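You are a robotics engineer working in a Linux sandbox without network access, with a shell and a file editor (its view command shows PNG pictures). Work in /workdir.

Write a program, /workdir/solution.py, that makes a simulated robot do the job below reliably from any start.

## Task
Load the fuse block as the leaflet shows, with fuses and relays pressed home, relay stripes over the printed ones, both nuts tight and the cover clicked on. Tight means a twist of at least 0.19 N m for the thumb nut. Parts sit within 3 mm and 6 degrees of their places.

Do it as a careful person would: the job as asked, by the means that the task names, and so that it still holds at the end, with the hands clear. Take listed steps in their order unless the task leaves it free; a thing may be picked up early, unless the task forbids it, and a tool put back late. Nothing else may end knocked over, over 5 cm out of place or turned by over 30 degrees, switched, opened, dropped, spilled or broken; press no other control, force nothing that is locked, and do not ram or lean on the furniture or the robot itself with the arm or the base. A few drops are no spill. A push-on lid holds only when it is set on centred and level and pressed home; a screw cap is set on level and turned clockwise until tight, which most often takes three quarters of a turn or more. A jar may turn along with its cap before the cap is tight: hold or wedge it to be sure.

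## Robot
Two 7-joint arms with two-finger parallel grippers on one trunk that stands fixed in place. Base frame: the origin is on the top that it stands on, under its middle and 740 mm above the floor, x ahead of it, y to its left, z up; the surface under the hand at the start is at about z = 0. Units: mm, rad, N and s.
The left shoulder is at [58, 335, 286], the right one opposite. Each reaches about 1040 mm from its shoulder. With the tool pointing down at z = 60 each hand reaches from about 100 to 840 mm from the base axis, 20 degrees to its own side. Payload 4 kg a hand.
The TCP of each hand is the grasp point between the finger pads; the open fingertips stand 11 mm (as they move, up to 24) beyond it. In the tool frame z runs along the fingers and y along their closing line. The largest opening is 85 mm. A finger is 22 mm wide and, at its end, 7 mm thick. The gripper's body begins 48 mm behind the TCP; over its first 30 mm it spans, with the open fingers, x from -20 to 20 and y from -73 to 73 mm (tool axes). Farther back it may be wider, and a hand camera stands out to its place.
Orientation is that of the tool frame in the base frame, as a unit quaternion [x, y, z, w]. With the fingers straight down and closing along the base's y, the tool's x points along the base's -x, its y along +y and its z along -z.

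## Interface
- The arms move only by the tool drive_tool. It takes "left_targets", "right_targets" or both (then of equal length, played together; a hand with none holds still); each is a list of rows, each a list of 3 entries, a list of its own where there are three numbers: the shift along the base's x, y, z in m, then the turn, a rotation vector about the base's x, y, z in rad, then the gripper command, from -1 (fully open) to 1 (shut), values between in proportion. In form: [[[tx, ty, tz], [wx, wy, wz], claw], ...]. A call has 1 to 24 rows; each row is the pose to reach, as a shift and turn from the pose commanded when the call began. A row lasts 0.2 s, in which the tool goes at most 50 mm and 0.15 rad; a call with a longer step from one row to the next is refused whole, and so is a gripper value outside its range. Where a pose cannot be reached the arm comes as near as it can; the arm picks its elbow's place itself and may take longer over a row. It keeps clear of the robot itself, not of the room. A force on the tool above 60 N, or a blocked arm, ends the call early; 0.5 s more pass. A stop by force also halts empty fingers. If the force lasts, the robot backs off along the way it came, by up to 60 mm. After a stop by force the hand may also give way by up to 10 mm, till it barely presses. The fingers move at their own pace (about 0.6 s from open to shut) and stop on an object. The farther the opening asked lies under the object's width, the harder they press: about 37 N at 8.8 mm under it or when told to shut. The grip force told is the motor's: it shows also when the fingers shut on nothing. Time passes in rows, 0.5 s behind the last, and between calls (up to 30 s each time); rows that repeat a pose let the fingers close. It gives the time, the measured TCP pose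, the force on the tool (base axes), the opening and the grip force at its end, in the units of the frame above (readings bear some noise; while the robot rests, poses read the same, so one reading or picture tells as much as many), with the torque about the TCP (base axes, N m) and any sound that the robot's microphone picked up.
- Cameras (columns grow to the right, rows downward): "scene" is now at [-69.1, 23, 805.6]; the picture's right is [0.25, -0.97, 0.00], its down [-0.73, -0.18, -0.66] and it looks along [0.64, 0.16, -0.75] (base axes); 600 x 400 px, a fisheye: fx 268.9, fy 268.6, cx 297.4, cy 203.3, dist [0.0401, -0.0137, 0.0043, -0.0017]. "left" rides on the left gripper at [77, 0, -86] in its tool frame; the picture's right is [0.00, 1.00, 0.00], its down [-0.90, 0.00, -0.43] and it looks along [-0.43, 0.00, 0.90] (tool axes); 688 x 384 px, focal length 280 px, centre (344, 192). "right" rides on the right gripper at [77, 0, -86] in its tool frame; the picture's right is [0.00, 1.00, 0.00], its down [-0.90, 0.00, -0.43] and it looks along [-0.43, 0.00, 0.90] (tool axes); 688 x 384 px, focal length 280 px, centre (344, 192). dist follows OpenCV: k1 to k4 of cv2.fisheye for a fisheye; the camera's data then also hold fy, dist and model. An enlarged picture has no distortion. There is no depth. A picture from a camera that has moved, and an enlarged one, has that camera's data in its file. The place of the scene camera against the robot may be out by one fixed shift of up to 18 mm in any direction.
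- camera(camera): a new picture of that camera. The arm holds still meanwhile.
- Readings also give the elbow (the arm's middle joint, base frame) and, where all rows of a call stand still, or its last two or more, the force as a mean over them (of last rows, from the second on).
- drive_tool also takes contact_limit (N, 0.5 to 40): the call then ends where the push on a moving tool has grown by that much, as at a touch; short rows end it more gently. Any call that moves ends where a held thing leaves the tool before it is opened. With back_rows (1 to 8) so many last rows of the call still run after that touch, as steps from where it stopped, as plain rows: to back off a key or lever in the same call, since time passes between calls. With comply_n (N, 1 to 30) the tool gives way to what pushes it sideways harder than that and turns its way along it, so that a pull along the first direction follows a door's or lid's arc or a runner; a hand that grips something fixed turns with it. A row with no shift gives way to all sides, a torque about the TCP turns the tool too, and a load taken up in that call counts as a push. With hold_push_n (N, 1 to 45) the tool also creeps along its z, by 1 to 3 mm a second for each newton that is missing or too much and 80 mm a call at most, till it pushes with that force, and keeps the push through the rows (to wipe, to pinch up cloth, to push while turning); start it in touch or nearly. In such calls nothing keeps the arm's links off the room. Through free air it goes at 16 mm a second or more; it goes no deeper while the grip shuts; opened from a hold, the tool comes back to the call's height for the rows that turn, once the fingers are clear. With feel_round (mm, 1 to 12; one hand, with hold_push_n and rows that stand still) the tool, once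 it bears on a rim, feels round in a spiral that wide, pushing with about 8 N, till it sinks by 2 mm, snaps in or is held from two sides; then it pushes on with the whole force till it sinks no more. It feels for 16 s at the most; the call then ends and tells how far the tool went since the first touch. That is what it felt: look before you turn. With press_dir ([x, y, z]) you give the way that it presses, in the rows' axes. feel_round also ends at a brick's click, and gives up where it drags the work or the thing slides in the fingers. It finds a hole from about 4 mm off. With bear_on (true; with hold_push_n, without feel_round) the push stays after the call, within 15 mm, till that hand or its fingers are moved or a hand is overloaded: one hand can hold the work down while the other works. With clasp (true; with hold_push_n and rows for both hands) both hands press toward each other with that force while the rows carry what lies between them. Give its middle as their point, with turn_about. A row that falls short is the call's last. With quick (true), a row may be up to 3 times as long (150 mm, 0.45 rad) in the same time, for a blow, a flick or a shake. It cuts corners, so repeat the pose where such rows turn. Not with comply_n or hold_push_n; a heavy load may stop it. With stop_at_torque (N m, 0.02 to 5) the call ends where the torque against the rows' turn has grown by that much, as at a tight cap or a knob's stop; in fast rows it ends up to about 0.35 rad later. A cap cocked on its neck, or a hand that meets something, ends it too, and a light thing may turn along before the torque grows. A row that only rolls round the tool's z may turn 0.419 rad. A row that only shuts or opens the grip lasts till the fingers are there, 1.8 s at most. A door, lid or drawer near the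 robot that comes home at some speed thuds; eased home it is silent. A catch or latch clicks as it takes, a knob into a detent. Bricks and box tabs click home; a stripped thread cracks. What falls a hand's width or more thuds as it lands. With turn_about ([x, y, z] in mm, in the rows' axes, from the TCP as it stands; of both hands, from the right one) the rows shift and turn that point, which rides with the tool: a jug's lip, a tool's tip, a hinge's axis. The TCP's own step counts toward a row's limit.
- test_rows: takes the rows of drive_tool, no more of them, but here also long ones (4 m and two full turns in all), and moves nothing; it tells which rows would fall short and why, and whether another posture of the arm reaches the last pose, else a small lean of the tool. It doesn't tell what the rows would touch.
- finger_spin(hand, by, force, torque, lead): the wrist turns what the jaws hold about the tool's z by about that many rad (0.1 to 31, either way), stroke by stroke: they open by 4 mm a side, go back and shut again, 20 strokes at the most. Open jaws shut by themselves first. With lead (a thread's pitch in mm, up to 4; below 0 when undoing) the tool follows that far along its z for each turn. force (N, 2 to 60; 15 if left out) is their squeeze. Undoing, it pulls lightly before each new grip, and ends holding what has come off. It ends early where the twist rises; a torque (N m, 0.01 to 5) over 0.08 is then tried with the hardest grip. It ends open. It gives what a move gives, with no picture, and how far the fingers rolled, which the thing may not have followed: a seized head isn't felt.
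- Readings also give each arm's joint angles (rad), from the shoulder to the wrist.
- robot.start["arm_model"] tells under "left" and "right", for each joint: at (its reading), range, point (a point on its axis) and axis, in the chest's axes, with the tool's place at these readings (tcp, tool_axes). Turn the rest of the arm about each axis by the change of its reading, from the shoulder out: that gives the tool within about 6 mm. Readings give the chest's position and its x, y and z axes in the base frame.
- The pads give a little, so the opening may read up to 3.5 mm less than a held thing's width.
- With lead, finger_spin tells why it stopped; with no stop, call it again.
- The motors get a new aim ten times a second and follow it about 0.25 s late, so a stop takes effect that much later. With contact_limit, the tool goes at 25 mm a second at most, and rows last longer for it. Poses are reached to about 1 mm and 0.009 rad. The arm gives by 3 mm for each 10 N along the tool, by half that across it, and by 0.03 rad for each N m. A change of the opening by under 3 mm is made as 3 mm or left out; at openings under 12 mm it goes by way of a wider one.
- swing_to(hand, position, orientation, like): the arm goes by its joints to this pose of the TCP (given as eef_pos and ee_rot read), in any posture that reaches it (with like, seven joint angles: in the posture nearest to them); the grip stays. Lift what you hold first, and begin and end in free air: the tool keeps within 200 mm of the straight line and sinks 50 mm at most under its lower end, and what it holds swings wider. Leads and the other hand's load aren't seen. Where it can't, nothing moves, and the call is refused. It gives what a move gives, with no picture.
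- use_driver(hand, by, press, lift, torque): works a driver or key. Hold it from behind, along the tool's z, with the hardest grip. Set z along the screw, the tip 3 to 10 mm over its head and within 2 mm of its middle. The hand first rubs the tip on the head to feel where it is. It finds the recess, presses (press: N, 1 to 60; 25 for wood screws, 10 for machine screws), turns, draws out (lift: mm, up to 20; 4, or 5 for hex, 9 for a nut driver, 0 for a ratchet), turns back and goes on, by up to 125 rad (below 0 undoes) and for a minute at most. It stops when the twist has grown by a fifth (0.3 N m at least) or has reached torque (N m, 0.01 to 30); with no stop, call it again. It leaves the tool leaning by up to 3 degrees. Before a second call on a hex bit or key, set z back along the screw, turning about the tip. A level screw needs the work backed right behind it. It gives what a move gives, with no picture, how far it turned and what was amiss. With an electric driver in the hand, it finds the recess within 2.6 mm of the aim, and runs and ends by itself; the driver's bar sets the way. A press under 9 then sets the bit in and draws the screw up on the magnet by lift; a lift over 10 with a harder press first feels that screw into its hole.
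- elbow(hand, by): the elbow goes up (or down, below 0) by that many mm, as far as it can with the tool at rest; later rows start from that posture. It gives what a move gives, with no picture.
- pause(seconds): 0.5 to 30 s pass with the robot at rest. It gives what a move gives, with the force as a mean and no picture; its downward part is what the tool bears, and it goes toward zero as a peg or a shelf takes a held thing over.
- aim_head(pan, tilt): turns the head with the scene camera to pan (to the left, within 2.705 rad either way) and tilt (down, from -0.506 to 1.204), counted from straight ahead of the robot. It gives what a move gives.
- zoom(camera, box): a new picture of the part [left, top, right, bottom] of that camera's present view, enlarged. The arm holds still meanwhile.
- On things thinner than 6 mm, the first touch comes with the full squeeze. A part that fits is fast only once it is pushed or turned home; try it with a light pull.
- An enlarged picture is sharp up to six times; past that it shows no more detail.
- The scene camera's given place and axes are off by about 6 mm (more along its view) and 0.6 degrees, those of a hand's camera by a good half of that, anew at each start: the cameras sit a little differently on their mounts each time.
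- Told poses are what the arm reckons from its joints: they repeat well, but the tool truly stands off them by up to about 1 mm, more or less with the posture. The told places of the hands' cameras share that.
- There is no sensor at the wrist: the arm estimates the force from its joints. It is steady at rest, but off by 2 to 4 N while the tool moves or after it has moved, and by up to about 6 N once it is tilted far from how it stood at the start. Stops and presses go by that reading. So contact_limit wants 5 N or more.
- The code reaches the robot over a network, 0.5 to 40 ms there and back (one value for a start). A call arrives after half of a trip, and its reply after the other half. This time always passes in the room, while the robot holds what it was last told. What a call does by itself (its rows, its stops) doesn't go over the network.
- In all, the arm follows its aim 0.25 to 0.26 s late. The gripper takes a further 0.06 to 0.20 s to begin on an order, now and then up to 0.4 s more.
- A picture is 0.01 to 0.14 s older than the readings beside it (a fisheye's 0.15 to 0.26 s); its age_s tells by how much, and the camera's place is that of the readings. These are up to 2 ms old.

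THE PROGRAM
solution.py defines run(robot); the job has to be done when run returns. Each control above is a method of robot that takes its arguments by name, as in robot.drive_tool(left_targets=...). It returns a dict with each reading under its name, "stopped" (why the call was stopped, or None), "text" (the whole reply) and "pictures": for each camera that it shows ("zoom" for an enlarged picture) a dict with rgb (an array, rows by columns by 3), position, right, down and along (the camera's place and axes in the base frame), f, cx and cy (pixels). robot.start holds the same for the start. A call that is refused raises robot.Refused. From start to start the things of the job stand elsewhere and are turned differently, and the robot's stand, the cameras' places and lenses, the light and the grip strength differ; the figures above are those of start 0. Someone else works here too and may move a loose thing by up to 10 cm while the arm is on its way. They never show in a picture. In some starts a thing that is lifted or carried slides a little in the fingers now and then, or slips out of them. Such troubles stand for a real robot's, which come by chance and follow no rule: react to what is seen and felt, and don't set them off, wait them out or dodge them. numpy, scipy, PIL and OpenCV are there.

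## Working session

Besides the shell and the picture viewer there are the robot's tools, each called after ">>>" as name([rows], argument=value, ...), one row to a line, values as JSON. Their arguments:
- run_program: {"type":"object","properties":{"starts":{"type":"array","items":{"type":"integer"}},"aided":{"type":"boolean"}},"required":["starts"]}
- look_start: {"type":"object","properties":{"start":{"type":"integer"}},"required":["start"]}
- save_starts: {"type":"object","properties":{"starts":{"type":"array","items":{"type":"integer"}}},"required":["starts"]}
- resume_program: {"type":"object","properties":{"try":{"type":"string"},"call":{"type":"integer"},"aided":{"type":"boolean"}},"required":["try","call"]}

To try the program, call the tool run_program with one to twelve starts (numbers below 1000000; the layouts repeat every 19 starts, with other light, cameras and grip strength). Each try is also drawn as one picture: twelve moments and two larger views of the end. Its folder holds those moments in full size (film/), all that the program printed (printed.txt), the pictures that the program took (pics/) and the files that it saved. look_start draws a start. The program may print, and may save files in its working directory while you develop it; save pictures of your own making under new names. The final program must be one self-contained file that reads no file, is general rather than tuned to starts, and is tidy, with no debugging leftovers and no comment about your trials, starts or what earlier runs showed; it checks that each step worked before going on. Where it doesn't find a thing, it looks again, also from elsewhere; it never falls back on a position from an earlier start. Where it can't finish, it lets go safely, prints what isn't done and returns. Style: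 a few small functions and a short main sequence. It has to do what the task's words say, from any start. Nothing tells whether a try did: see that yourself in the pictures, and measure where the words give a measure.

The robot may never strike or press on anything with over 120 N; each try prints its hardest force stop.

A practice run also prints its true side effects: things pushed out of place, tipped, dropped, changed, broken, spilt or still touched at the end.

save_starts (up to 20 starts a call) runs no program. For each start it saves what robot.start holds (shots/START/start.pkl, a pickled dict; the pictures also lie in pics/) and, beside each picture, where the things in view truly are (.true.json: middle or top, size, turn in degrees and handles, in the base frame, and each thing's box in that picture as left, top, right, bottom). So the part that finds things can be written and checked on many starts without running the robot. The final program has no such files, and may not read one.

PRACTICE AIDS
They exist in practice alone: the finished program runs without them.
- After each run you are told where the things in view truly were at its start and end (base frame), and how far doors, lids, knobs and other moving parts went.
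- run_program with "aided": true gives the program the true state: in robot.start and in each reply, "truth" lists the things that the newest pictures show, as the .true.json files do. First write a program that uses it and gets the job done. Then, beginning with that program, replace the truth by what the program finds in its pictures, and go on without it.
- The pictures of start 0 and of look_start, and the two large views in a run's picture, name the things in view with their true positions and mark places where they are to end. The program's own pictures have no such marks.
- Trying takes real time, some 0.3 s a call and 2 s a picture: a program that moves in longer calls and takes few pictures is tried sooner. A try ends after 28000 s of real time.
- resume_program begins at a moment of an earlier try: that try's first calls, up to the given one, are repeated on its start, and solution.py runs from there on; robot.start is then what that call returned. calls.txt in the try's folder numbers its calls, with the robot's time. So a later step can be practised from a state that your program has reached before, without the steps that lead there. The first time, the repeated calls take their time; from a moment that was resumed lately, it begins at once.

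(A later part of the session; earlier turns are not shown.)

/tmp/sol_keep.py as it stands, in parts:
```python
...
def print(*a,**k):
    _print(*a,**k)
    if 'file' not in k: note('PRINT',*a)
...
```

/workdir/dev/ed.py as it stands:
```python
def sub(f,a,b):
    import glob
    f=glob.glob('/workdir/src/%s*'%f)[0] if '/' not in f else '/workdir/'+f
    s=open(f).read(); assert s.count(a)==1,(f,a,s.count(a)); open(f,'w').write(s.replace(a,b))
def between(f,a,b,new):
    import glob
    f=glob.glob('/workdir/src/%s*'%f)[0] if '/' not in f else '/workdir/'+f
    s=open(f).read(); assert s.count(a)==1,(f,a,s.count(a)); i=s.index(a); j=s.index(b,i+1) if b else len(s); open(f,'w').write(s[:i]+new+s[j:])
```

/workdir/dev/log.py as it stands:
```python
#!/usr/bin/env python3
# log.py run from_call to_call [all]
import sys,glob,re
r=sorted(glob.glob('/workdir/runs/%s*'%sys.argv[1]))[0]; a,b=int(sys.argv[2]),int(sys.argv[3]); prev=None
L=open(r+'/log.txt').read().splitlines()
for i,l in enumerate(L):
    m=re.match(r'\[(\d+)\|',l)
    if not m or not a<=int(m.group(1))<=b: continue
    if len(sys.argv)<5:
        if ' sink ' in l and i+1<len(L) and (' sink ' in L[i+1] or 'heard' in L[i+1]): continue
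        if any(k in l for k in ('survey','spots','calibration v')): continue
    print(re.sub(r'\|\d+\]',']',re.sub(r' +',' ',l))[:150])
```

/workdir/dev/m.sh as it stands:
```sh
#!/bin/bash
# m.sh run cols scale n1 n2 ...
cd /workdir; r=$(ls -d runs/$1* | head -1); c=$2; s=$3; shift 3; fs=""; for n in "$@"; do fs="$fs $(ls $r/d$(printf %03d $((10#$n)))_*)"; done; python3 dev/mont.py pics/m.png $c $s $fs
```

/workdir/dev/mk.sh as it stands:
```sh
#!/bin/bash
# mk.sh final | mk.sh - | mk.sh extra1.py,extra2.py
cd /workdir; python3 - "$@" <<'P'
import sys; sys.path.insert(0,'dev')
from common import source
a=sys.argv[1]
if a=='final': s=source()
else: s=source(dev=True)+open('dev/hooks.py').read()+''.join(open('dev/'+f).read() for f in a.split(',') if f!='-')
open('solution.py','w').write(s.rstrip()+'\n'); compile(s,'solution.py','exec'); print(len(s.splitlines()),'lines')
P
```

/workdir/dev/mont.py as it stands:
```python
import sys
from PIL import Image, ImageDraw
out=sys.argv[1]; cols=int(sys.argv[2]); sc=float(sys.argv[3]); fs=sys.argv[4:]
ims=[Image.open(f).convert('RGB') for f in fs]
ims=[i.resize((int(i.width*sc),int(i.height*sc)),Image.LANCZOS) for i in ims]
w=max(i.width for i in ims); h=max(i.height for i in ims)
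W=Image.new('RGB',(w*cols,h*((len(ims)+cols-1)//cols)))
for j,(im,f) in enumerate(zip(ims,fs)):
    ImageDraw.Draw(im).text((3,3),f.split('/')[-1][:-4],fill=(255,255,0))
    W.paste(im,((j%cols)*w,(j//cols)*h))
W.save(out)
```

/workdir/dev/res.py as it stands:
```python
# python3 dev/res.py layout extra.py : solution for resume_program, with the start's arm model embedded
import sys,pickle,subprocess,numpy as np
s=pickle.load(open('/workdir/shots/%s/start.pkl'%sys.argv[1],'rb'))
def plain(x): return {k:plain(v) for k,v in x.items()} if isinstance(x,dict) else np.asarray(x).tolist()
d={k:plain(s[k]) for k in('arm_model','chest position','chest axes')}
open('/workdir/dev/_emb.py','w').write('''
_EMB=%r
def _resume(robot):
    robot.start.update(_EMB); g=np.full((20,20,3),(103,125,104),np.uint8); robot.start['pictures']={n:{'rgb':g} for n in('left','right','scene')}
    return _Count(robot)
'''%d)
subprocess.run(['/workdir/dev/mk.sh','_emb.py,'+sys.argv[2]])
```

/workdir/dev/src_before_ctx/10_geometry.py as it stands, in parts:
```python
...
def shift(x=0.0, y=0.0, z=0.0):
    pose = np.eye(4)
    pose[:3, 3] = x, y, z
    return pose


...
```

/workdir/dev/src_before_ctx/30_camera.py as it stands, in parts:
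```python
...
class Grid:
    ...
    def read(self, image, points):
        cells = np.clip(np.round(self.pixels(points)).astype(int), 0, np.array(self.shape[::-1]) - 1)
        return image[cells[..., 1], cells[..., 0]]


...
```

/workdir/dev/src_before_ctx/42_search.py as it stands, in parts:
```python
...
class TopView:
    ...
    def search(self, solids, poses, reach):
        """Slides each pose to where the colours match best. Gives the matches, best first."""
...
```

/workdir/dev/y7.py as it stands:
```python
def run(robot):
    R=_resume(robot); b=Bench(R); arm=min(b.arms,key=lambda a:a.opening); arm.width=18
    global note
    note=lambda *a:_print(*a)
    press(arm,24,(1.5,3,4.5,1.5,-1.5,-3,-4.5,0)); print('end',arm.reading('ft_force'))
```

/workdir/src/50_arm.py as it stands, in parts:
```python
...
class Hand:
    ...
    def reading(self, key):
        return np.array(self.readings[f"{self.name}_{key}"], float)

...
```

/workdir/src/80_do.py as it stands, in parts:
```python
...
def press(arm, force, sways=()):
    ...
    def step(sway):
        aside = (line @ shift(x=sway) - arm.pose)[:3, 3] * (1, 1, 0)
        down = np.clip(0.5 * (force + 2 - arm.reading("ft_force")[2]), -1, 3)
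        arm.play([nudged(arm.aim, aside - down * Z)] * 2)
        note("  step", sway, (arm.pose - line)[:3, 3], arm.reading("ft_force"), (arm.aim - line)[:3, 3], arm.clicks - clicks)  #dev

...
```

>>> resume_program(try="033_start33", call=74)

```text
start 33: the program ran to its end; ended at 173 s after 15 calls; force stops 0; side effects: blade fuse is still touched; picture: runs/038_start33/film.png
truly, at the start (base frame, mm): fuse block middle [338.0, 3.0, 23.0], turned -91.0 degrees; main fuse link middle [506.0, -257.0, 8.0], turned 135.0 degrees; fuse puller middle [252.0, -61.0, 19.0], turned -139.0 degrees; yellow fuse middle [468.0, 143.0, 5.0], turned 63.0 degrees; red fuse middle [73.0, 178.0, 5.0], turned -41.0 degrees; green fuse middle [455.0, 206.0, 5.0], turned -176.0 degrees; blue fuse middle [292.0, 161.0, 5.0], turned -17.0 degrees; yellow fuse middle [365.0, 404.0, 5.0], turned 125.0 degrees; orange fuse middle [178.0, 93.0, 5.0], turned -103.0 degrees; green fuse middle [486.0, 285.0, 5.0], turned -32.0 degrees; red fuse middle [402.0, 155.0, 5.0], turned 92.0 degrees; blue fuse middle [502.0, 210.0, 5.0], turned 8.0 degrees; relay middle [172.0, -158.0, 14.0], turned 142.0 degrees; relay middle [225.0, 1.0, 14.0], turned 173.0 degrees; relay middle [379.0, -227.0, 16.0], turned 25.0 degrees; thumb nut middle [244.0, -235.0, 7.0], turned 121.0 degrees
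truly, at the end (base frame, mm): fuse block middle [337.0, 3.0, 23.0], turned -92.0 degrees; main fuse link middle [506.0, -257.0, 8.0], turned 135.0 degrees; yellow fuse middle [468.0, 143.0, 5.0], turned 63.0 degrees; red fuse middle [73.0, 178.0, 5.0], turned -41.0 degrees; green fuse middle [455.0, 206.0, 5.0], turned -176.0 degrees; blue fuse middle [292.0, 161.0, 5.0], turned -17.0 degrees; yellow fuse middle [309.0, 97.0, 27.0], turned -92.0 degrees; orange fuse middle [178.0, 93.0, 5.0], turned -103.0 degrees; green fuse middle [486.0, 285.0, 5.0], turned -32.0 degrees; red fuse middle [402.0, 155.0, 5.0], turned 92.0 degrees; blue fuse middle [502.0, 210.0, 5.0], turned 8.0 degrees; relay middle [172.0, -158.0, 14.0], turned 142.0 degrees; relay middle [225.0, 1.0, 14.0], turned 173.0 degrees; relay middle [379.0, -227.0, 16.0], turned 25.0 degrees; thumb nut middle [244.0, -235.0, 7.0], turned 121.0 degrees; thumb nut middle [368.0, -251.0, 7.0], turned 152.0 degrees
  step 0 [0.  0.1 0. ] [-0.8 -1.7  3.7] [ 0.  0. -3.] 0
  step 0 [ 0.   0.1 -0.5] [-1.7 -3.3  9.2] [ 0.  -0.1 -6. ] 0
  step 0 [ 0.1  0.1 -1.3] [-2.4 -4.1 12.7] [ 0.  -0.2 -9. ] 0
  step 0 [-0.1  0.4 -1.7] [-3.6 -4.2 19.3] [ -0.1  -0.3 -12. ] 0
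  step 0 [-0.1  0.3 -1.8] [-3.9 -5.5 23.1] [ -0.   -0.7 -15. ] 0
  step 0 [-0.1  0.6 -2.2] [-3.4 -5.2 25. ] [  0.1   -1.   -16.45] 0
  step 1.5 [-0.1  0.7 -2.5] [-3.6 -6.6 25.3] [  0.24  -0.1  -16.95] 0
  step 3 [ 0.   0.9 -3.8] [-4.1 -9.9 25.4] [  0.43   2.2  -17.3 ] 0
  step 4.5 [ 0.   2.  -4.8] [ -4.7 -14.3  25.6] [  0.55   5.79 -17.6 ] 0
  step 1.5 [ 0.1  2.1 -4.9] [ -4.4 -13.   25.4] [  0.6    5.29 -17.8 ] 0
  step -1.5 [ 0.   1.9 -4.9] [-4.1 -8.4 23.3] [  0.45   1.69 -18.1 ] 0
  call right drive_tool heard: snap
  step -3 [-0.1  1.2 -9.2] [-3.   0.7 15.6] [  0.37  -3.21 -19.45] 1
end [-0.7  1.5 -1.6]
PRINT end [-0.7  1.5 -1.6]
```

```bash
cd /workdir; cat > /tmp/e.py <<'P'
from ed import *
sub('80','''        aside = (line @ shift(x=sway) - arm.pose)[:3, 3] * (1, 1, 0)
        down = np.clip(0.5 * (force + 2 - arm.reading("ft_force")[2]), -1, 3)
''','''        aside = ((line @ shift(x=sway) - arm.pose)[:3, 3] + 0.3 * arm.reading("ft_force")) * (1, 1, 0)
        down = np.clip(0.5 * (force + 2 - arm.reading("ft_force")[2]), -1, 3)
''')
sub('dev/y7.py','(1.5,3,4.5,1.5,-1.5,-3,-4.5,0)','(0,1.5,-1.5,-3,0,3,0)')
P
PYTHONPATH=dev python3 /tmp/e.py; python3 dev/res.py 5 y7.py
```

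```text
1661 lines
```

>>> resume_program(try="033_start33", call=74)

```text
start 33: the program ran to its end; ended at 166 s after 8 calls; force stops 0; side effects: blade fuse is still touched; picture: runs/039_start33/film.png
truly, at the start (base frame, mm): fuse block middle [338.0, 3.0, 23.0], turned -91.0 degrees; main fuse link middle [506.0, -257.0, 8.0], turned 135.0 degrees; fuse puller middle [252.0, -61.0, 19.0], turned -139.0 degrees; yellow fuse middle [468.0, 143.0, 5.0], turned 63.0 degrees; red fuse middle [73.0, 178.0, 5.0], turned -41.0 degrees; green fuse middle [455.0, 206.0, 5.0], turned -176.0 degrees; blue fuse middle [292.0, 161.0, 5.0], turned -17.0 degrees; yellow fuse middle [365.0, 404.0, 5.0], turned 125.0 degrees; orange fuse middle [178.0, 93.0, 5.0], turned -103.0 degrees; green fuse middle [486.0, 285.0, 5.0], turned -32.0 degrees; red fuse middle [402.0, 155.0, 5.0], turned 92.0 degrees; blue fuse middle [502.0, 210.0, 5.0], turned 8.0 degrees; relay middle [172.0, -158.0, 14.0], turned 142.0 degrees; relay middle [225.0, 1.0, 14.0], turned 173.0 degrees; relay middle [379.0, -227.0, 16.0], turned 25.0 degrees; thumb nut middle [244.0, -235.0, 7.0], turned 121.0 degrees
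truly, at the end (base frame, mm): fuse block middle [338.0, 3.0, 23.0], turned -91.0 degrees; main fuse link middle [506.0, -257.0, 8.0], turned 135.0 degrees; yellow fuse middle [468.0, 143.0, 5.0], turned 63.0 degrees; red fuse middle [73.0, 178.0, 5.0], turned -41.0 degrees; green fuse middle [455.0, 206.0, 5.0], turned -176.0 degrees; blue fuse middle [292.0, 161.0, 5.0], turned -17.0 degrees; yellow fuse middle [309.0, 96.0, 27.0], turned -92.0 degrees; orange fuse middle [178.0, 93.0, 5.0], turned -103.0 degrees; green fuse middle [486.0, 285.0, 5.0], turned -32.0 degrees; red fuse middle [402.0, 155.0, 5.0], turned 92.0 degrees; relay middle [172.0, -158.0, 14.0], turned 142.0 degrees; relay middle [225.0, 1.0, 14.0], turned 173.0 degrees; relay middle [379.0, -227.0, 16.0], turned 25.0 degrees; thumb nut middle [244.0, -235.0, 7.0], turned 121.0 degrees; thumb nut middle [368.0, -251.0, 7.0], turned 152.0 degrees; fuse cover middle [460.0, -13.0, 15.0], turned 102.0 degrees
  step 0 [0.  0.1 0. ] [-0.7 -1.7  3.6] [ 0.09  0.03 -3.  ] 0
  step 0 [ 0.   0.  -0.5] [-1.7 -1.8  8.6] [-0.12 -0.58 -6.  ] 0
  step 0 [ 0.1  0.1 -1.1] [-1.5 -2.4 11.8] [-0.63 -1.12 -9.  ] 0
  step 0 [-0.1  0.  -1.5] [-3.2 -3.  18.4] [ -1.18  -1.94 -12.  ] 0
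  call right drive_tool heard: snap
  step 0 [-0.5 -0.3 -5.9] [-0.3 -1.8 14.4] [ -2.04  -2.84 -15.  ] 1
end [ 2.1 -0.5 -0.5]
PRINT end [ 2.1 -0.5 -0.5]
```

>>> resume_program(try="033_start29", call=155)

```text
start 29: the program ran to its end; ended at 290 s after 16 calls; force stops 0; side effects: blade fuse is still touched; picture: runs/040_start29/film.png
truly, at the start (base frame, mm): fuse block middle [330.0, 120.0, 23.0], turned -90.0 degrees; main fuse link middle [185.0, -166.0, 8.0], turned -82.0 degrees; fuse puller middle [250.0, 24.0, 19.0], turned 180.0 degrees; yellow fuse middle [202.0, 240.0, 5.0], turned 156.0 degrees; red fuse middle [239.0, 154.0, 5.0], turned 102.0 degrees; green fuse middle [192.0, 69.0, 5.0], turned -133.0 degrees; blue fuse middle [403.0, 261.0, 5.0], turned 60.0 degrees; yellow fuse middle [529.0, 403.0, 5.0], turned -35.0 degrees; orange fuse middle [473.0, 253.0, 5.0], turned 81.0 degrees; green fuse middle [488.0, 124.0, 5.0], turned 172.0 degrees; red fuse middle [402.0, 432.0, 5.0], turned -61.0 degrees; blue fuse middle [354.0, 261.0, 5.0], turned 100.0 degrees; relay middle [141.0, -14.0, 14.0], turned 104.0 degrees; relay middle [166.0, 130.0, 14.0], turned -46.0 degrees; relay middle [471.0, -55.0, 14.0], turned 119.0 degrees; thumb nut middle [202.0, -4.0, 7.0], turned -58.0 degrees
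truly, at the end (base frame, mm): fuse block middle [330.0, 120.0, 23.0], turned -90.0 degrees; main fuse link middle [185.0, -166.0, 8.0], turned -82.0 degrees; yellow fuse middle [202.0, 240.0, 5.0], turned 156.0 degrees; red fuse middle [239.0, 154.0, 5.0], turned 102.0 degrees; green fuse middle [192.0, 69.0, 5.0], turned -133.0 degrees; blue fuse middle [403.0, 261.0, 5.0], turned 60.0 degrees; yellow fuse middle [299.0, 212.0, 27.0], turned -90.0 degrees; orange fuse middle [473.0, 253.0, 5.0], turned 81.0 degrees; green fuse middle [488.0, 124.0, 5.0], turned 172.0 degrees; red fuse middle [299.0, 189.0, 39.0], turned -91.0 degrees; blue fuse middle [354.0, 261.0, 5.0], turned 100.0 degrees; relay middle [141.0, -14.0, 14.0], turned 104.0 degrees; relay middle [166.0, 130.0, 14.0], turned -46.0 degrees; relay middle [471.0, -55.0, 14.0], turned 119.0 degrees; thumb nut middle [202.0, -4.0, 7.0], turned -58.0 degrees; thumb nut middle [353.0, -206.0, 7.0], turned -40.0 degrees
  step 0 [ 0.1  0.6 -0.1] [-1.9 -1.2  5.3] [-0.42  0.06 -3.  ] 0
  step 0 [-0.1  0.4 -0.2] [-2.1 -0.4  7.8] [-1.09 -0.9  -6.  ] 0
  step 0 [ 0.   0.3 -0.2] [-2.7 -2.4 13.4] [-1.62 -1.42 -9.  ] 0
  step 0 [-0.6  0.1 -0.7] [-4.2 -2.6 18.6] [ -2.43  -2.44 -12.  ] 0
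  step 0 [-0.6  0.  -0.7] [-3.2 -1.7 21.2] [ -3.09  -3.32 -15.  ] 0
  step 0 [-0.7  0.5 -1. ] [-1.7 -2.1 25.4] [ -3.45  -3.83 -17.4 ] 0
  step 0 [-0.7  0.4 -1. ] [-0.6 -0.1 25.2] [ -3.26  -4.96 -17.7 ] 0
  step 1.5 [-0.6  0.6 -1. ] [-0.3 -0.5 25.7] [ -2.73  -3.89 -18.1 ] 0
  step -1.5 [-0.6  0.3 -1. ] [-0.2  2.2 24.7] [ -2.23  -6.14 -18.25] 0
  step -3 [-0.6 -0.1 -1. ] [-1.   3.8 24.4] [ -1.71  -8.78 -18.9 ] 0
  step 0 [-0.6  0.1 -1. ] [-2.   1.3 27.3] [ -1.41  -7.54 -19.7 ] 0
  step 3 [-0.3  0.9 -1. ] [-1.8 -1.8 26.5] [ -1.39  -4.25 -19.05] 0
  step 0 [-0.3  0.9 -1.1] [-1.2  0.2 25.6] [ -1.63  -5.69 -18.8 ] 0
end [ 0.1 -1.6  2.1]
PRINT end [ 0.1 -1.6  2.1]
```

```bash
cd /workdir; cat > dev/touch.py <<'P'
import sys,re,glob,collections
out=collections.defaultdict(list)
for r in sorted(glob.glob('/workdir/runs/%s*'%sys.argv[1])):
  L=open(r+'/log.txt').read().splitlines(); name=None
  for i,l in enumerate(L):
    if 'PLAN' in l:
        n=l.split('PLAN ')[1]; name=[k for k in('puller','link','fuse','relay','nut','cover') if k in n][0]; t=[]
    if '] touch ' in l: t.append('%.0f>%.0f'%(float(l.split()[2]),float(re.findall(r'\[([^\]]*)\]',l)[1].split()[2])))
    if '] felt' in l: t.append('felt%.0f'%float(re.findall(r'\[([^\]]*)\]',l)[1].split()[2]))
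    if 'does not go in' in l: out[name].append('%s#FAIL:%s'%(r[-2:],','.join(t)))
    if '] pressed' in l:
        s=[m for m in L[i:i+6] if '] seated' in m]
        out[name].append('%s#%s:%s=%s'%(r[-2:],l.split()[2],','.join(t),re.findall(r'\[([^\]]*)\]',s[0])[-1].split()[2] if s else '?'))
for k in sys.argv[2:]: print(k,*out[k])
P
python3 dev/touch.py 033 relay link nut puller cover
```

```text
relay 21#1:10>10,11>8=-0.1 21#1:9>9,4>4=-0.5 24#1:5>3=-1.9 24#1:8>8,10>5=-2. 24#1:8>8,10>4=-1.7 27#1:8>8,4>4=-0. 27#1:8>8,11>11,felt3=1.4 28#1:9>5=-1. 28#1:5>4=-2.2 28#1:7>7,11>5=-1.4 29#1:10>10,5>4=0. 29#1:8>8,4>4=-0.7 29#1:9>9,11>11,felt4=2.2 30#1:3>2=-2. 30#1:5>5=0.3 30#1:4>2=-2.3 31#1:7>4=-1.7 31#1:9>9,11>8=-1.1 32#1:6>5=-1.7 32#1:7>5=-1.6 32#1:10>10,4>4=-0.7 33#1:9>9,4>4=-0.6 33#1:8>2=-1.8 33#1:8>8,11>11,felt4=1. 35#1:9>9,10>5=-1.8 35#1:2>2=-2. 35#1:5>3=-2.2 36#1:6>4=0.3 36#1:2>1=-2.1 36#1:5>3=-2.3 37#1:10>10,11>5=-1.4 37#1:5>3=-2.2 37#1:10>10,4>4=-1.3
link 21#0:-1>-1=-0.4 24#0:17>17,17>7=-6.2 27#0:16>15,17>17,felt-0=-5.6 28#0:-1>-1=-1.1 29#0:-1>-1=-0.3 30#0:-1>-1=-1.4 31#0:-2>-2=-1. 32#0:-1>-1=-1.2 33#0:-2>-2=-1.3 35#0:16>11=1.5 36#0:-1>-1=-1.4 37#0:-1>-1=-1.3
nut 21#0:-1>-1=0.1 21#0:-2>-2=-5. 24#0:0>0=-0.2 24#0:-0>-0=-11.1 27#0:-1>-1=0. 27#0:-1>-1=0.1 28#0:-1>-1=-0.1 29#0:-0>-0=-0. 29#0:-0>-0=-0.1 30#0:8>-1=0.2 30#0:-2>-2=-11.2 31#0:-1>-1=0.1 31#0:-3>-3=-7.1 32#0:-1>-1=-0. 32#0:11>11,-0>-0=-0.2 33#0:-3>-3=-0.1 33#0:0>0=-0.6 35#0:-0>-0=0.2 35#0:-0>-0=-0.1 36#0:-1>-1=0.1 36#0:7>7,8>4=-0.2 37#0:7>2=0.1 37#0:-1>-1=0.2
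puller 21#0:-0>-0=-1.3 24#0:-1>-1=-1. 27#0:-1>-1=-1.4 30#0:-1>-1=-1.7 31#0:0>0=-2.4 32#0:-3>-3=-1.8 33#0:12>12,13>13,felt11,2>2=-2. 35#0:12>12,14>13,felt13,16>15,13>13,felt-1,13>13,13>13,felt13,14>13,-0>-0=0.4 36#0:12>8=-2.1 37#FAIL:15>14,14>14,felt13,13>13,13>13,felt0,13>13,13>13,felt13,14>14,13>13,felt13 37#0:-0>-0=-2.
cover 21#1:1>1=0.5 24#0:14>5=-1.5 27#1:1>1=1. 28#1:1>1=-4.6 29#1:1>1=0.4 30#1:1>1=0.3 31#1:1>1=-0.4 32#1:2>2=0.7 33#1:2>2=0.4 35#1:2>2=1. 36#0:10>10,5>5,felt1,7>5,7>7,felt5,10>9,8>7,felt3=6.8 37#1:1>1=0.2
```

```bash
cd /workdir; for s in 30 35 37 32; do python3 - $s <<'P'
import sys,re
L=open('/workdir/runs/033_start%s/log.txt'%sys.argv[1]).read().splitlines()
o=''
for l in L:
    if '] holder' in l: o+='\n'+sys.argv[1]+' '+re.sub(' +',' ',l)+'\n'
    if '] stroke' in l:
        w=l.split(); o+=' %.1f'%float(w[2])
    if '] seated' in l and o and abs(float(re.findall(r'\[([^\]]*)\]',l)[1].split()[2])-40)<6: o+=' [h %s]'%re.findall(r'\[([^\]]*)\]',l)[-1].split()[2]
    if 'PRINT nut' in l: o+=' !'+l[-60:]
print(o)
P
done
```

```text
30 [816|1467] holder left -1 [ 0.09 -0.41 -9.36] [-3.4 2.5 23.9]
 [h -0.1] 0.3 0.3 0.1 -0.0 0.3 0.6 [h -0.8] 0.3 0.2 0.3 0.3 0.5 -0.0 [h -1.5] 0.1 0.2 0.4 0.2 0.3 -0.0 [h -2.3] 0.3 0.4 0.5 0.4 0.5 0.4 [h -2.9] 0.2 0.3 0.2 0.3 0.7 0.3 [h -3.7] 0.6 0.2 0.3 0.5 1.0 0.8 [h -4.3] 0.4 0.3 0.5 0.9 0.2 1.3 [h -5.2] 0.6 1.0 1.0 0.5 0.4 0.5 [h -5.5] 3.9 5.0 5.1 4.4 4.4 4.4 [h -5.7]
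30 [1166|2070] holder left -1 [ -0.27 0.94 -10.1 ] [-3.8 3.1 24.4]
 ![1168|2071] PRINT nut 2: the block is no longer there [h -0.6]
30 [1196|2119] holder left -1 [ 0.35 -0.41 -10.05] [-3.6 3.5 25.4]
 [h 0.] 2.5 0.3 0.4 0.5 0.2 0.6 [h -0.6] 0.6 0.3 0.8 0.5 0.4 0.6 [h -1.5] 0.4 0.6 0.3 0.4 0.3 0.3 [h -2.3] 0.5 -0.1 0.3 0.1 0.5 0.2 [h -3.] 0.6 0.6 -0.1 -0.0 0.4 0.2 [h -3.8] 0.7 0.6 0.6 0.6 0.4 0.3 [h -4.8] 0.7 0.2 0.5 0.5 0.4 0.5 [h -5.1] 0.9 0.9 0.6 0.8 0.5 0.6 [h -5.8] 2.4 5.0 5.0 4.6 4.7 5.1 [h -5.9] [h 0.3]
 !ng left the tool; the commanded pose is now the measured one !ng left the tool; the commanded pose is now the measured one [h 0.2]
35 [950|1732] holder left -1 [ 0.2 1.37 -9.1 ] [-2.6 3.8 24.1]
 [h 0.1] 1.1 0.2 -0.1 -0.1 0.2 -0.0 [h -0.9] 0.2 0.2 0.4 0.1 0.2 -0.0 [h -1.5] 0.4 0.4 0.1 -0.0 0.2 0.2 [h -2.3] 0.2 0.2 0.3 -0.0 -0.3 0.1 [h -2.9] 0.2 0.3 0.3 0.1 0.1 0.1 [h -3.6] 0.3 0.1 0.3 0.3 0.4 0.4 [h -4.3] 0.4 0.2 0.5 0.3 0.5 0.4 [h -5.2] 0.3 0.6 0.6 -0.0 0.1 0.9 [h -5.7] 1.3 4.3 4.8 4.4 1.5 4.3 [h -5.7] 4.6 4.3 4.3 4.1 4.6 2.6 [h -5.7] [h -0.1]
35 [1327|2376] holder left -1 [-0.16 0.13 -9.7 ] [-2. 1.3 24. ]
 [h 0.] 0.1 0.3 -0.0 -0.0 0.1 0.5 [h -0.7] 0.1 0.2 0.2 0.7 -0.0 0.5 [h -1.4] 0.2 0.1 0.3 0.4 0.2 0.2 [h -2.5] 0.4 0.2 0.2 0.4 0.1 0.3 [h -3.] 0.6 0.3 0.3 0.3 0.4 0.1 [h -3.9] 0.2 0.2 0.4 0.2 0.4 0.4 [h -4.7] 0.6 0.5 0.4 0.6 0.5 0.4 [h -5.3] 0.8 0.6 0.9 0.5 0.6 0.4 [h -5.6] 4.7 4.7 5.3 4.7 5.2 5.0 [h -5.8] [h 1.]

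37 [1124|1967] holder left -1 [ 0.36 0.22 -9.88] [-0.6 2.3 24.3]
 [h -0.2] 0.1 0.2 -0.1 0.3 -0.0 0.2 [h -0.9] 0.4 0.3 -0.1 -0.1 0.1 -0.1 [h -1.6] -0.1 0.4 0.3 0.2 -0.0 0.2 [h -2.5] 0.2 -0.1 -0.1 0.2 0.1 -0.2 [h -3.1] 0.3 -0.1 0.1 0.2 0.4 0.2 [h -4.1] 0.1 -0.1 0.1 0.3 -0.0 0.4 [h -4.5] 0.4 0.2 0.6 0.5 0.1 0.5 [h -5.3] 0.2 0.5 0.7 0.3 0.5 0.6 [h -5.7] 3.4 4.3 5.1 4.9 4.6 4.7 [h -5.8] [h 0.2]
37 [1495|2618] holder left -1 [ 0.07 -0.12 -9.21] [-1.8 0.6 25.1]
 [h 0.] 0.5 0.2 0.3 0.3 0.1 0.1 [h -0.8] 0.2 0.1 -0.0 0.2 0.4 0.1 [h -1.6] -0.1 0.2 0.4 0.2 0.5 0.3 [h -2.4] 0.5 0.4 -0.1 0.3 0.2 0.3 [h -3.2] 0.4 0.3 0.2 0.2 0.4 0.2 [h -3.7] 0.2 0.4 0.5 0.8 0.6 0.6 [h -4.8] 0.7 0.4 0.9 0.4 0.7 0.9 [h -5.1] 1.2 0.1 0.3 0.8 0.4 0.7 [h -5.4] 4.6 4.6 4.7 4.7 4.7 4.9 [h -5.7] [h 0.2]

32 [1029|1777] holder left -1 [-0.72 -0.2 -9.77] [-4.2 1. 24.4]
 [h 0.] 0.3 0.3 0.5 0.4 -0.0 0.2 [h -0.6] 0.3 0.2 0.3 0.2 0.3 0.4 [h -1.4] 0.2 -0.0 0.3 0.7 0.1 0.4 [h -2.2] 0.5 0.4 0.1 0.7 0.2 -0.2 [h -2.8] -0.0 0.2 0.5 0.4 0.2 0.1 [h -3.5] 0.4 0.2 0.1 0.6 -0.0 0.4 [h -4.5] 0.3 0.8 0.5 0.3 0.5 0.6 [h -5.1] 0.5 -0.0 0.3 -0.0 0.2 0.3 [h -5.7] 4.2 5.3 4.9 5.0 5.5 5.1 [h -5.6] [h -0.2]
32 [1383|2373] holder left -1 [-0.07 -0.2 -9.33] [-2.5 0.8 23.5]
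 [h 0.2] 0.8 0.2 0.1 0.2 0.3 0.3 [h -0.5] 0.5 0.5 0.3 0.4 0.5 0.2 [h -1.4] 0.2 0.2 0.3 0.2 0.3 0.5 [h -2.] 0.5 0.3 0.4 0.3 0.3 0.4 [h -2.9] 0.3 0.4 0.2 0.5 0.3 0.1 [h -3.7] 0.3 -0.0 0.5 0.2 0.5 0.4 [h -4.4] 0.6 0.3 0.6 -0.0 0.3 0.4 [h -5.1] 0.3 0.5 0.3 0.7 0.4 1.1 [h -5.5] 4.5 4.8 4.0 4.5 5.0 4.7 [h -5.6] [h 0.7]
```

```bash
cd /workdir; python3 dev/log.py 033_start32 480 800 | grep -v "block d" | cut -c1-130 | head -70
```

```text
[486] examine d074 q 0.98 at [ 52.6 123.2 4.6] up [1. 0. 0.] 476.31 0.8586117 0
[486] PLAN green fuse 7 right w 30.0 m 6 z [ 0. 0. -1.] landing None
[489] pick d075 q 0.89 at [ 53.3 123. 4.6] up [1. 0. 0.] 1 [ 1. -0. 0.]
[501] in hand d076 q 0.7 at [204.7 168.7 138.4] up [0. 0. 1.] [-0.8 -0.4 2.2 -0.2 0.7 -0. ]
[516] in hand d078 q 0.76 at [259.7 -31.5 81.3] up [0. 0. 1.] [ 1.5 0.2 0.1 0.2 -0. 0. ]
[519] call left drive_tool stopped in row 12 (left hand): CONTACT
[520] touch 7.49 [ 0.59 -0.75 4.89] [-0.5 1.4 13.1]
[522] pressed 0 [3.65 0.23 1.07] [-3.9 2.7 25.3]
[525] seated d080 q 0.7 at [259.5 -32.5 37.7] up [0. 0. 1.] [-0. 0.1 3.8 -0. -0. 0. ]
[528] call left drive_tool stopped in row 4 (left hand): CONTACT
[529] call left drive_tool heard: snap
[532] seated d082 q 0.7 at [259.4 -32.5 32.6] up [0. 0. 1.] [ 0. 0. -0.9 -0. 0. 0. ]
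[541] examine d084 q 0.99 at [211. 393.3 4.6] up [1. 0. 0.] 431.84 0.7750788 0
[541] PLAN red fuse 8 left w 30.0 m 6 z [-0.47 0.16 -0.87] landing (array([328., 422., 5.]), array([1., 0., 0.]))
[545] pick d085 q 0.92 at [210.9 393.9 5. ] up [1. 0. 0.] 1 [1. 0. 0.]
[562] examine d087 q 0.98 at [321. 429.8 4.6] up [1. 0. 0.] 467.49 0.8361464 0
[562] PLAN red fuse 8 left w 30.0 m 6 z [-0. -0. -1.] landing None
[565] pick d088 q 0.9 at [320.8 429.8 4.8] up [1. 0. 0.] 1 [ 1. -0. -0.]
[578] in hand d089 q 0.73 at [408.3 423.1 137. ] up [0. 0. 1.] [-0.3 1.6 -1.1 0.2 1.4 -0.6]
[590] in hand d091 q 0.79 at [259.4 -54. 80.6] up [0. 0. 1.] [ 1.1 -0.7 -0.2 -0.1 0.2 -0.1]
[593] call right drive_tool stopped in row 14 (right hand): CONTACT
[594] touch 4.08 [0.57 0.2 3.38] [-1.3 -1.4 12.1]
[595] call right drive_tool heard: snap
[595] pressed 1 [-1. 1.02 -1.42] [-3.5 -2.5 19.2]
[598] seated d093 q 0.68 at [259.4 -53.5 33.8] up [0. 0. 1.] [-0. 0. 0.5 -0. 0. 0. ]
[607] examine d095 q 0.98 at [488.6 250.3 4.7] up [1. 0. 0.] 451.36 0.8037828 0
[607] PLAN blue fuse 9 right w 34.3 m 6 z [ 0.48 -0.15 -0.87] landing (array([538., 302., 5.]), array([1., 0., 0.]))
[615] pick d096 q 0.86 at [487.7 249.3 4.8] up [1. 0. 0.] 1 [ 1. -0. 0.]
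[618] PRINT blue fuse 9: the fingers missed the part
[631] examine d098 q 0.98 at [486. 243.6 4.6] up [1. 0. 0.] 442.49 0.7816424 0
[631] PLAN blue fuse 9 right w 34.3 m 6 z [ 0.66 -0.24 -0.71] landing (array([470., 359., 5.]), array([1., 0., 0.]))
[640] pick d099 q 0.43 at [484.7 244.4 4.5] up [1. 0. 0.] 2 [ 1. -0.02 -0.01]
[640] PRINT blue fuse 9: the part is no longer there
[652] examine d101 q 0.97 at [486. 243.9 4.6] up [1. 0. 0.] 444.69 0.79182017 0
[652] PLAN blue fuse 9 right w 34.3 m 6 z [ 0.67 -0.24 -0.71] landing (array([470., 359., 5.]), array([1., 0., 0.]))
[661] pick d102 q 0.42 at [485.9 244.7 3.9] up [1. 0. 0.] 2 [ 1. -0.04 -0.01]
[661] PRINT blue fuse 9: the part is no longer there
[673] examine d104 q 0.97 at [485.9 243.7 4.6] up [1. 0. 0.] 434.95 0.77016455 0
[673] PLAN blue fuse 9 right w 34.3 m 6 z [ 0.67 -0.24 -0.71] landing (array([470., 359., 5.]), array([1., 0., 0.]))
[683] pick d105 q 0.42 at [485.2 244.4 3.9] up [1. 0. 0.] 2 [ 1. -0.04 -0.01]
[683] PRINT blue fuse 9: the part is no longer there
[695] examine d107 q 0.98 at [485.9 243.6 4.6] up [1. 0. 0.] 441.9 0.78039086 0
[695] PLAN blue fuse 9 right w 34.3 m 6 z [ 0.66 -0.24 -0.71] landing (array([470., 359., 5.]), array([1., 0., 0.]))
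[704] pick d108 q 0.41 at [484.7 244.5 5.2] up [1. 0. 0.] 2 [ 1. -0.05 -0.02]
[704] PRINT blue fuse 9: the part is no longer there
[716] examine d110 q 0.96 at [485.9 243.8 4.6] up [1. 0. 0.] 440.81 0.7837384 0
[716] PLAN blue fuse 9 right w 34.3 m 6 z [ 0.67 -0.24 -0.71] landing (array([470., 359., 5.]), array([1., 0., 0.]))
[725] pick d111 q 0.43 at [484.7 244.6 4.8] up [1. 0. 0.] 2 [ 1. -0.05 -0.01]
[725] PRINT blue fuse 9: the part is no longer there
[737] examine d113 q 0.99 at [486. 243.6 4.6] up [1. 0. 0.] 442.44 0.7820392 0
[737] PLAN blue fuse 9 right w 34.3 m 3 z [ 0.66 -0.24 -0.71] landing (array([470., 359., 5.]), array([1., 0., 0.]))
[747] pick d114 q 0.49 at [484.7 244.3 5.8] up [1. 0. 0.] 2 [ 0.99 -0.13 -0. ]
[750] call right drive_tool stopped in row 3 (right hand): the held thing left the tool; the commanded pose is now the measured on
[750] PRINT blue fuse 9: stopped in row 3 (right hand): the held thing left the tool; the commanded pose is now the measured one
[762] examine d116 q 0.98 at [486.3 238.4 4.6] up [1. 0. 0.] 447.3 0.7957576 0
[762] PLAN blue fuse 9 right w 34.3 m 6 z [ 0.66 -0.25 -0.71] landing (array([470., 359., 5.]), array([1., 0., 0.]))
[770] pick d117 q 0.88 at [484.7 237.9 4.8] up [1. 0. 0.] 1 [ 1. -0. 0.]
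[772] call right drive_tool stopped in row 9 (right hand): CONTACT
[773] PRINT blue fuse 9: the fingers missed the part
[787] examine d119 q 0.81 at [ 160.7 -158.9 13.8] up [1. 0. 0.] 557.93 0.81904304 0
[787] PLAN relay 1 left w 38.01 m 6 z [ 0. 0. -1.] landing (array([ 110., -123., 14.]), array([1., 0., 0.]))
[790] pick d120 q 0.74 at [ 160.8 -158.6 13.8] up [1. 0. 0.] 1 [ 1. -0. 0.]
```

```bash
cd /workdir; dev/m.sh 033_start32 3 0.66 95 96 98 99 114 117; for r in runs/033_*; do grep -B4 "fingers missed the part" $r/log.txt | grep -E "PLAN|in hand|missed" | sed -E "s/ +/ /g; s/^/${r: -2} /" | cut -c1-130; done
```

```text
24 [273|448] PLAN green fuse 3 left w 30.0 m 6 z [ 0. -0. -1.] landing None
24 [279|457] PRINT green fuse 3: the fingers missed the part
31 [983|1619] PLAN relay 2 left w 27.7 m 6 z [ 0. 0. -1.] landing None
31 [989|1628] PRINT relay 2: the fingers missed the part
32 [289|509] PLAN yellow fuse 5 left w 34.3 m 6 z [ 0.1 0.7 -0.71] landing (array([410., 359., 5.]), array([1., 0., 0.]))
32 [299|524] PRINT yellow fuse 5: the fingers missed the part
32 [607|1056] PLAN blue fuse 9 right w 34.3 m 6 z [ 0.48 -0.15 -0.87] landing (array([538., 302., 5.]), array([1., 0., 0.]))
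32 [618|1078] PRINT blue fuse 9: the fingers missed the part
32 [762|1283] PLAN blue fuse 9 right w 34.3 m 6 z [ 0.66 -0.25 -0.71] landing (array([470., 359., 5.]), array([1., 0., 0.]))
32 [773|1305] PRINT blue fuse 9: the fingers missed the part
35 [278|501] PLAN yellow fuse 5 right w 30.0 m 6 z [ 0. 0. -1.] landing None
35 [284|514] PRINT yellow fuse 5: the fingers missed the part
35 [445|825] PLAN green fuse 7 left w 34.3 m 6 z [-0.4 0.58 -0.71] landing (array([151., 160., 5.]), array([1., 0., 0.]))
35 [456|847] PRINT green fuse 7: the fingers missed the part
36 [122|240] PLAN red fuse 2 left w 30.0 m 6 z [ 0. 0. -1.] landing None
36 [132|262] PRINT red fuse 2: the fingers missed the part
```

View /workdir/pics/m.png

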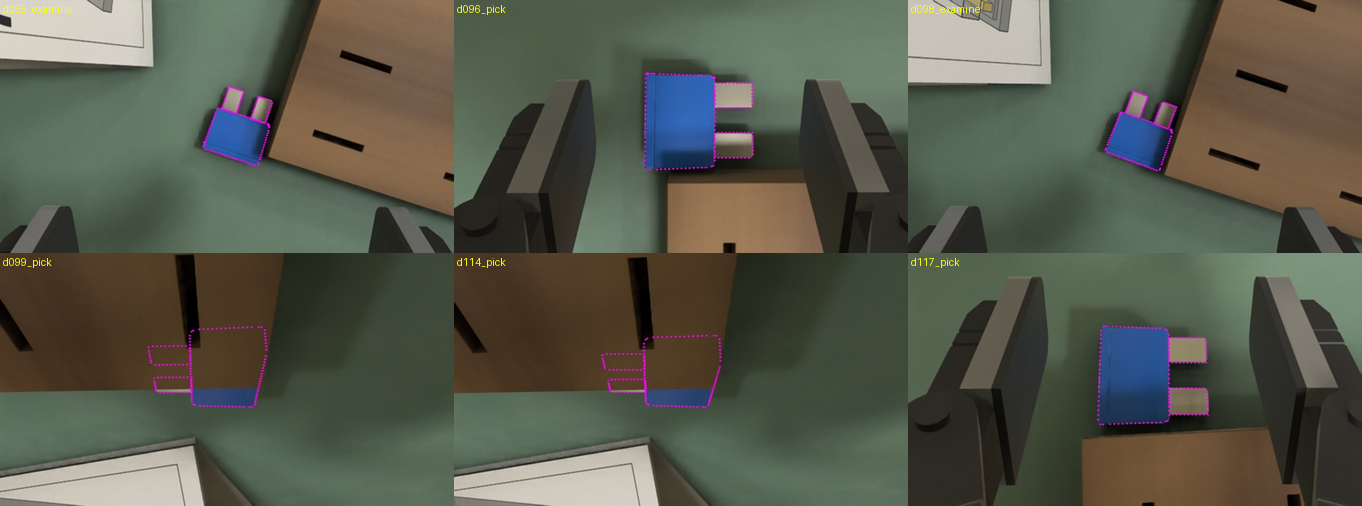

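```bash
cd /workdir; cat > dev/plans.py <<'P'
import sys,re,glob,collections
import numpy as np
for r in sorted(glob.glob('/workdir/runs/%s*'%sys.argv[1])):
  L=open(r+'/log.txt').read().splitlines(); o=[]
  for i,l in enumerate(L):
    if 'PLAN' in l and 'landing None' not in l:
        n=l.split('PLAN ')[1]; z=np.array(re.findall(r'z \[([^\]]*)\]',l)[0].split(),float)
        ex=[m for m in L[:i] if '] examine' in m][-1]
        nxt=next((m for m in L[i+1:] if 'PLAN' in m or 'PRINT' in m),'')
        res=nxt.split(': ')[1][4:26] if 'PRINT' in nxt and ': ' in nxt else 'ok'
        w=re.search(r' w (\S+)',l).group(1)[:4]
        at=np.array(re.findall(r'at \[([^\]]*)\]',ex)[0].split(),float).round().astype(int)
        print(r[-2:],l.split('|')[0][1:],n.split(' w ')[0],'w',w,'lean',round(np.degrees(np.arccos(-z[2]))/15)*15,at,res)
P
python3 dev/plans.py 033
```

```text
21 245 blue fuse 4 right w 34.3 lean 15 [122 225   5] ok
21 463 green fuse 7 left w 30.0 lean 45 [122  66  11] ok
21 595 blue fuse 9 right w 30.0 lean 15 [173 296   5] ok
21 896 relay 3 right w 38.0 lean 45 [ 120 -264   14] part is no longer ther
21 917 relay 3 right w 38.0 lean 45 [ 120 -264   14] part is no longer ther
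21 938 relay 3 right w 38.0 lean 45 [ 120 -264   14] part is no longer ther
21 960 relay 3 right w 38.0 lean 45 [ 120 -264   14] part is no longer ther
21 1121 relay 3 right w 38.0 lean 45 [ 120 -264   14] part is no longer ther
21 1284 relay 3 right w 38.0 lean 45 [ 120 -264   14] part is no longer ther
21 1350 nut 1 left w 26.0 lean 15 [ 125 -230    7] ok
21 1721 nut 2 right w 26.0 lean 45 [ 342 -202    7] fingers came down on s
21 1740 nut 2 right w 26.0 lean 15 [ 342 -203    7] ok
21 1834 nut 2 right w 26.0 lean 45 [ 240 -451    7] part is no longer ther
21 1849 nut 2 right w 26.0 lean 15 [ 241 -451   15] part is no longer ther
21 1863 nut 2 right w 26.0 lean 45 [ 240 -451    7] part is no longer ther
21 1878 nut 2 right w 26.0 lean 15 [ 241 -451   15] part is no longer ther
24 253 green fuse 3 left w 34.3 lean 0 [439  40   5] ok
24 289 green fuse 3 left w 30.0 lean 0 [602 257   5] ok
24 372 blue fuse 4 right w 30.0 lean 0 [114  81   5] ok
24 852 relay 2 right w 38.0 lean 0 [ 439 -213   14] ok
24 1376 nut 2 right w 26.0 lean 15 [ 294 -345    7] ok
24 1745 fuse puller right w 18.0 lean 15 [ 230 -352   26] part is not in sight
27 161 green fuse 3 left w 30.0 lean 15 [278 379   5] ok
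27 278 yellow fuse 5 left w 30.0 lean 0 [417 212   5] ok
27 1972 relay 1 right w 27.7 lean 0 [ 428 -151   14] ok
27 1992 relay 1 right w 38.0 lean 0 [ 499 -260   14] ok
27 2012 relay 1 right w 38.0 lean 0 [ 440 -320   14] ok
27 2032 relay 1 right w 38.0 lean 0 [ 500 -380   14] ok
27 2069 relay 2 right w 38.0 lean 0 [124 -35  14] ok
27 2097 relay 2 right w 38.0 lean 0 [110 100  14] ok
27 2305 relay 1 left w 27.7 lean 30 [324  33  25] part is no longer ther
27 2369 relay 1 left w 27.7 lean 30 [326  74  25] part is no longer ther
27 2438 relay 1 left w 27.7 lean 30 [326  75  25] part is no longer ther
27 2520 relay 1 left w 27.7 lean 30 [326  74  25] fingers came down on s
28 45 yellow fuse 1 right w 30.0 lean 0 [ 496 -228    5] ok
28 644 green fuse 7 right w 30.0 lean 0 [ 84 104   5] ok
28 1164 relay 2 right w 27.7 lean 0 [ 378 -418   14] ok
28 1242 relay 3 right w 27.7 lean 15 [ 247 -417   14] fingers came down on s
28 1257 relay 3 right w 38.0 lean 30 [ 246 -417   14] fingers came down on s
28 1273 relay 3 left w 38.0 lean 30 [ 247 -417   14] fingers came down on s
28 1292 relay 3 right w 27.7 lean 45 [ 247 -418   14] ok
28 1377 main link right w 18.0 lean 30 [ 174 -374    8] ok
28 1427 nut 1 right w 26.0 lean 15 [ 252 -472    7] ok
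28 2300 fuse puller right w 18.0 lean 45 [ 147 -259   12] part is no longer ther
28 2324 fuse puller right w 12.0 lean 45 [ 148 -258   12] part is no longer ther
28 2345 fuse puller right w 18.0 lean 45 [ 147 -259   12] part is no longer ther
28 2369 fuse puller right w 12.0 lean 45 [ 147 -259   12] part is no longer ther
28 2479 fuse puller right w 18.0 lean 45 [ 147 -259   12] part is no longer ther
28 2503 fuse puller right w 12.0 lean 45 [ 148 -258   12] part is no longer ther
28 2525 fuse puller right w 12.0 lean 45 [ 148 -258   12] part is no longer ther
29 351 blue fuse 4 left w 30.0 lean 0 [354 255   5] fingers came down on s
29 366 blue fuse 4 left w 30.0 lean 0 [399 257   5] ok
29 1139 blue fuse 9 left w 30.0 lean 0 [350 257   5] ok
29 1795 relay 2 right w 27.7 lean 0 [477 -55  14] ok
29 1816 relay 2 right w 38.0 lean 0 [ 531 -172   14] ok
29 1895 relay 3 right w 27.7 lean 0 [142 -20  14] ok
29 1922 relay 3 left w 38.0 lean 0 [141  67  14] ok
29 2727 fuse puller left w 18.0 lean 45 [250  24  12] part is no longer ther
29 2744 fuse puller left w 18.0 lean 45 [251  24  12] part is no longer ther
29 2761 fuse puller left w 18.0 lean 45 [250  24  12] part is no longer ther
29 2778 fuse puller left w 18.0 lean 45 [250  24  12] fingers came down on s
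29 2795 fuse puller left w 18.0 lean 45 [251  24  12] part is no longer ther
29 2812 fuse puller left w 18.0 lean 45 [251  24  12] part is no longer ther
29 2829 fuse puller left w 18.0 lean 45 [251  24  12] part is no longer ther
29 2846 fuse puller left w 18.0 lean 45 [250  24  12] part is no longer ther
30 568 relay 1 right w 38.0 lean 0 [145 -86  14] ok
30 650 relay 2 right w 38.0 lean 0 [ 347 -383   14] ok
31 2683 nut 2 left w 26.0 lean 15 [ 124 -206    7] ok
31 2868 nut 2 right w 26.0 lean 15 [ 240 -449   16] part is no longer ther
31 2996 nut 2 right w 26.0 lean 15 [ 243 -453   16] part is no longer ther
32 213 blue fuse 4 right w 34.3 lean 0 [269 314   5] ok
32 289 yellow fuse 5 left w 34.3 lean 45 [360 313   5] fingers missed the par
32 315 yellow fuse 5 left w 34.3 lean 0 [354 317   5] ok
32 405 orange fuse 6 left w 30.0 lean 45 [156 337   5] ok
32 541 red fuse 8 left w 30.0 lean 30 [211 393   5] ok
32 607 blue fuse 9 right w 34.3 lean 30 [489 250   5] fingers missed the par
32 631 blue fuse 9 right w 34.3 lean 45 [486 244   5] part is no longer ther
32 652 blue fuse 9 right w 34.3 lean 45 [486 244   5] part is no longer ther
32 673 blue fuse 9 right w 34.3 lean 45 [486 244   5] part is no longer ther
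32 695 blue fuse 9 right w 34.3 lean 45 [486 244   5] part is no longer ther
32 716 blue fuse 9 right w 34.3 lean 45 [486 244   5] part is no longer ther
32 737 blue fuse 9 right w 34.3 lean 45 [486 244   5] ped in row 3 (right ha
32 762 blue fuse 9 right w 34.3 lean 45 [486 238   5] fingers missed the par
32 787 relay 1 left w 38.0 lean 0 [ 161 -159   14] ok
32 954 main link right w 18.0 lean 30 [ 168 -336    8] ok
33 234 blue fuse 4 left w 30.0 lean 0 [495 209   5] ok
33 401 green fuse 7 left w 30.0 lean 0 [460 206   5] ok
33 534 blue fuse 9 left w 34.3 lean 0 [285 163   5] ok
33 606 relay 1 right w 27.7 lean 0 [ 386 -224   14] ok
33 626 relay 1 right w 38.0 lean 0 [ 441 -292   14] ok
35 297 yellow fuse 5 right w 30.0 lean 0 [199 236   5] ok
35 367 orange fuse 6 right w 34.3 lean 0 [261 325   5] ok
35 445 green fuse 7 left w 34.3 lean 45 [151 320   5] fingers missed the par
35 468 green fuse 7 left w 30.0 lean 45 [156 325   5] ok
35 650 relay 1 right w 27.7 lean 0 [ 488 -171   14] ok
35 670 relay 1 right w 38.0 lean 0 [ 502 -260   14] ok
35 690 relay 1 right w 38.0 lean 0 [ 499 -350   14] ok
35 905 nut 1 right w 26.0 lean 15 [90 68  7] ped (right hand)
36 48 yellow fuse 1 right w 34.3 lean 15 [191 346   5] ok
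36 312 blue fuse 4 left w 30.0 lean 0 [557 248   5] ok
36 898 red fuse 8 right w 30.0 lean 15 [143 241   5] ok
36 1040 blue fuse 9 left w 30.0 lean 15 [248 454   5] ok
36 1617 relay 3 right w 38.0 lean 0 [301 -29  14] ok
36 2414 fuse puller right w 12.0 lean 0 [ 70 -66  26] ok
36 2441 fuse puller right w 18.0 lean 45 [141 -80  12] part is no longer ther
36 2461 fuse puller right w 18.0 lean 45 [141 -80  12] ok
37 349 orange fuse 6 right w 34.3 lean 0 [158 168   5] part is not in sight
37 512 green fuse 7 right w 34.3 lean 15 [128 -30   5] ok
37 634 blue fuse 9 left w 30.0 lean 45 [-47 246   5] ok
37 858 relay 2 left w 27.7 lean 0 [ 140 -211   14] ok
37 989 main link right w 18.0 lean 45 [ 147 -379    8] fingers came down on s
37 1007 main link right w 68.0 lean 45 [ 147 -380    8] fingers came down on s
37 1049 main link right w 18.0 lean 45 [ 147 -380    8] ok
37 1446 nut 2 left w 26.0 lean 15 [ 261 -370    7] ok
37 1892 fuse puller right w 18.0 lean 45 [ 169 -110   12] fingers came down on s
37 1915 fuse puller right w 18.0 lean 45 [ 169 -110   12] ok
```

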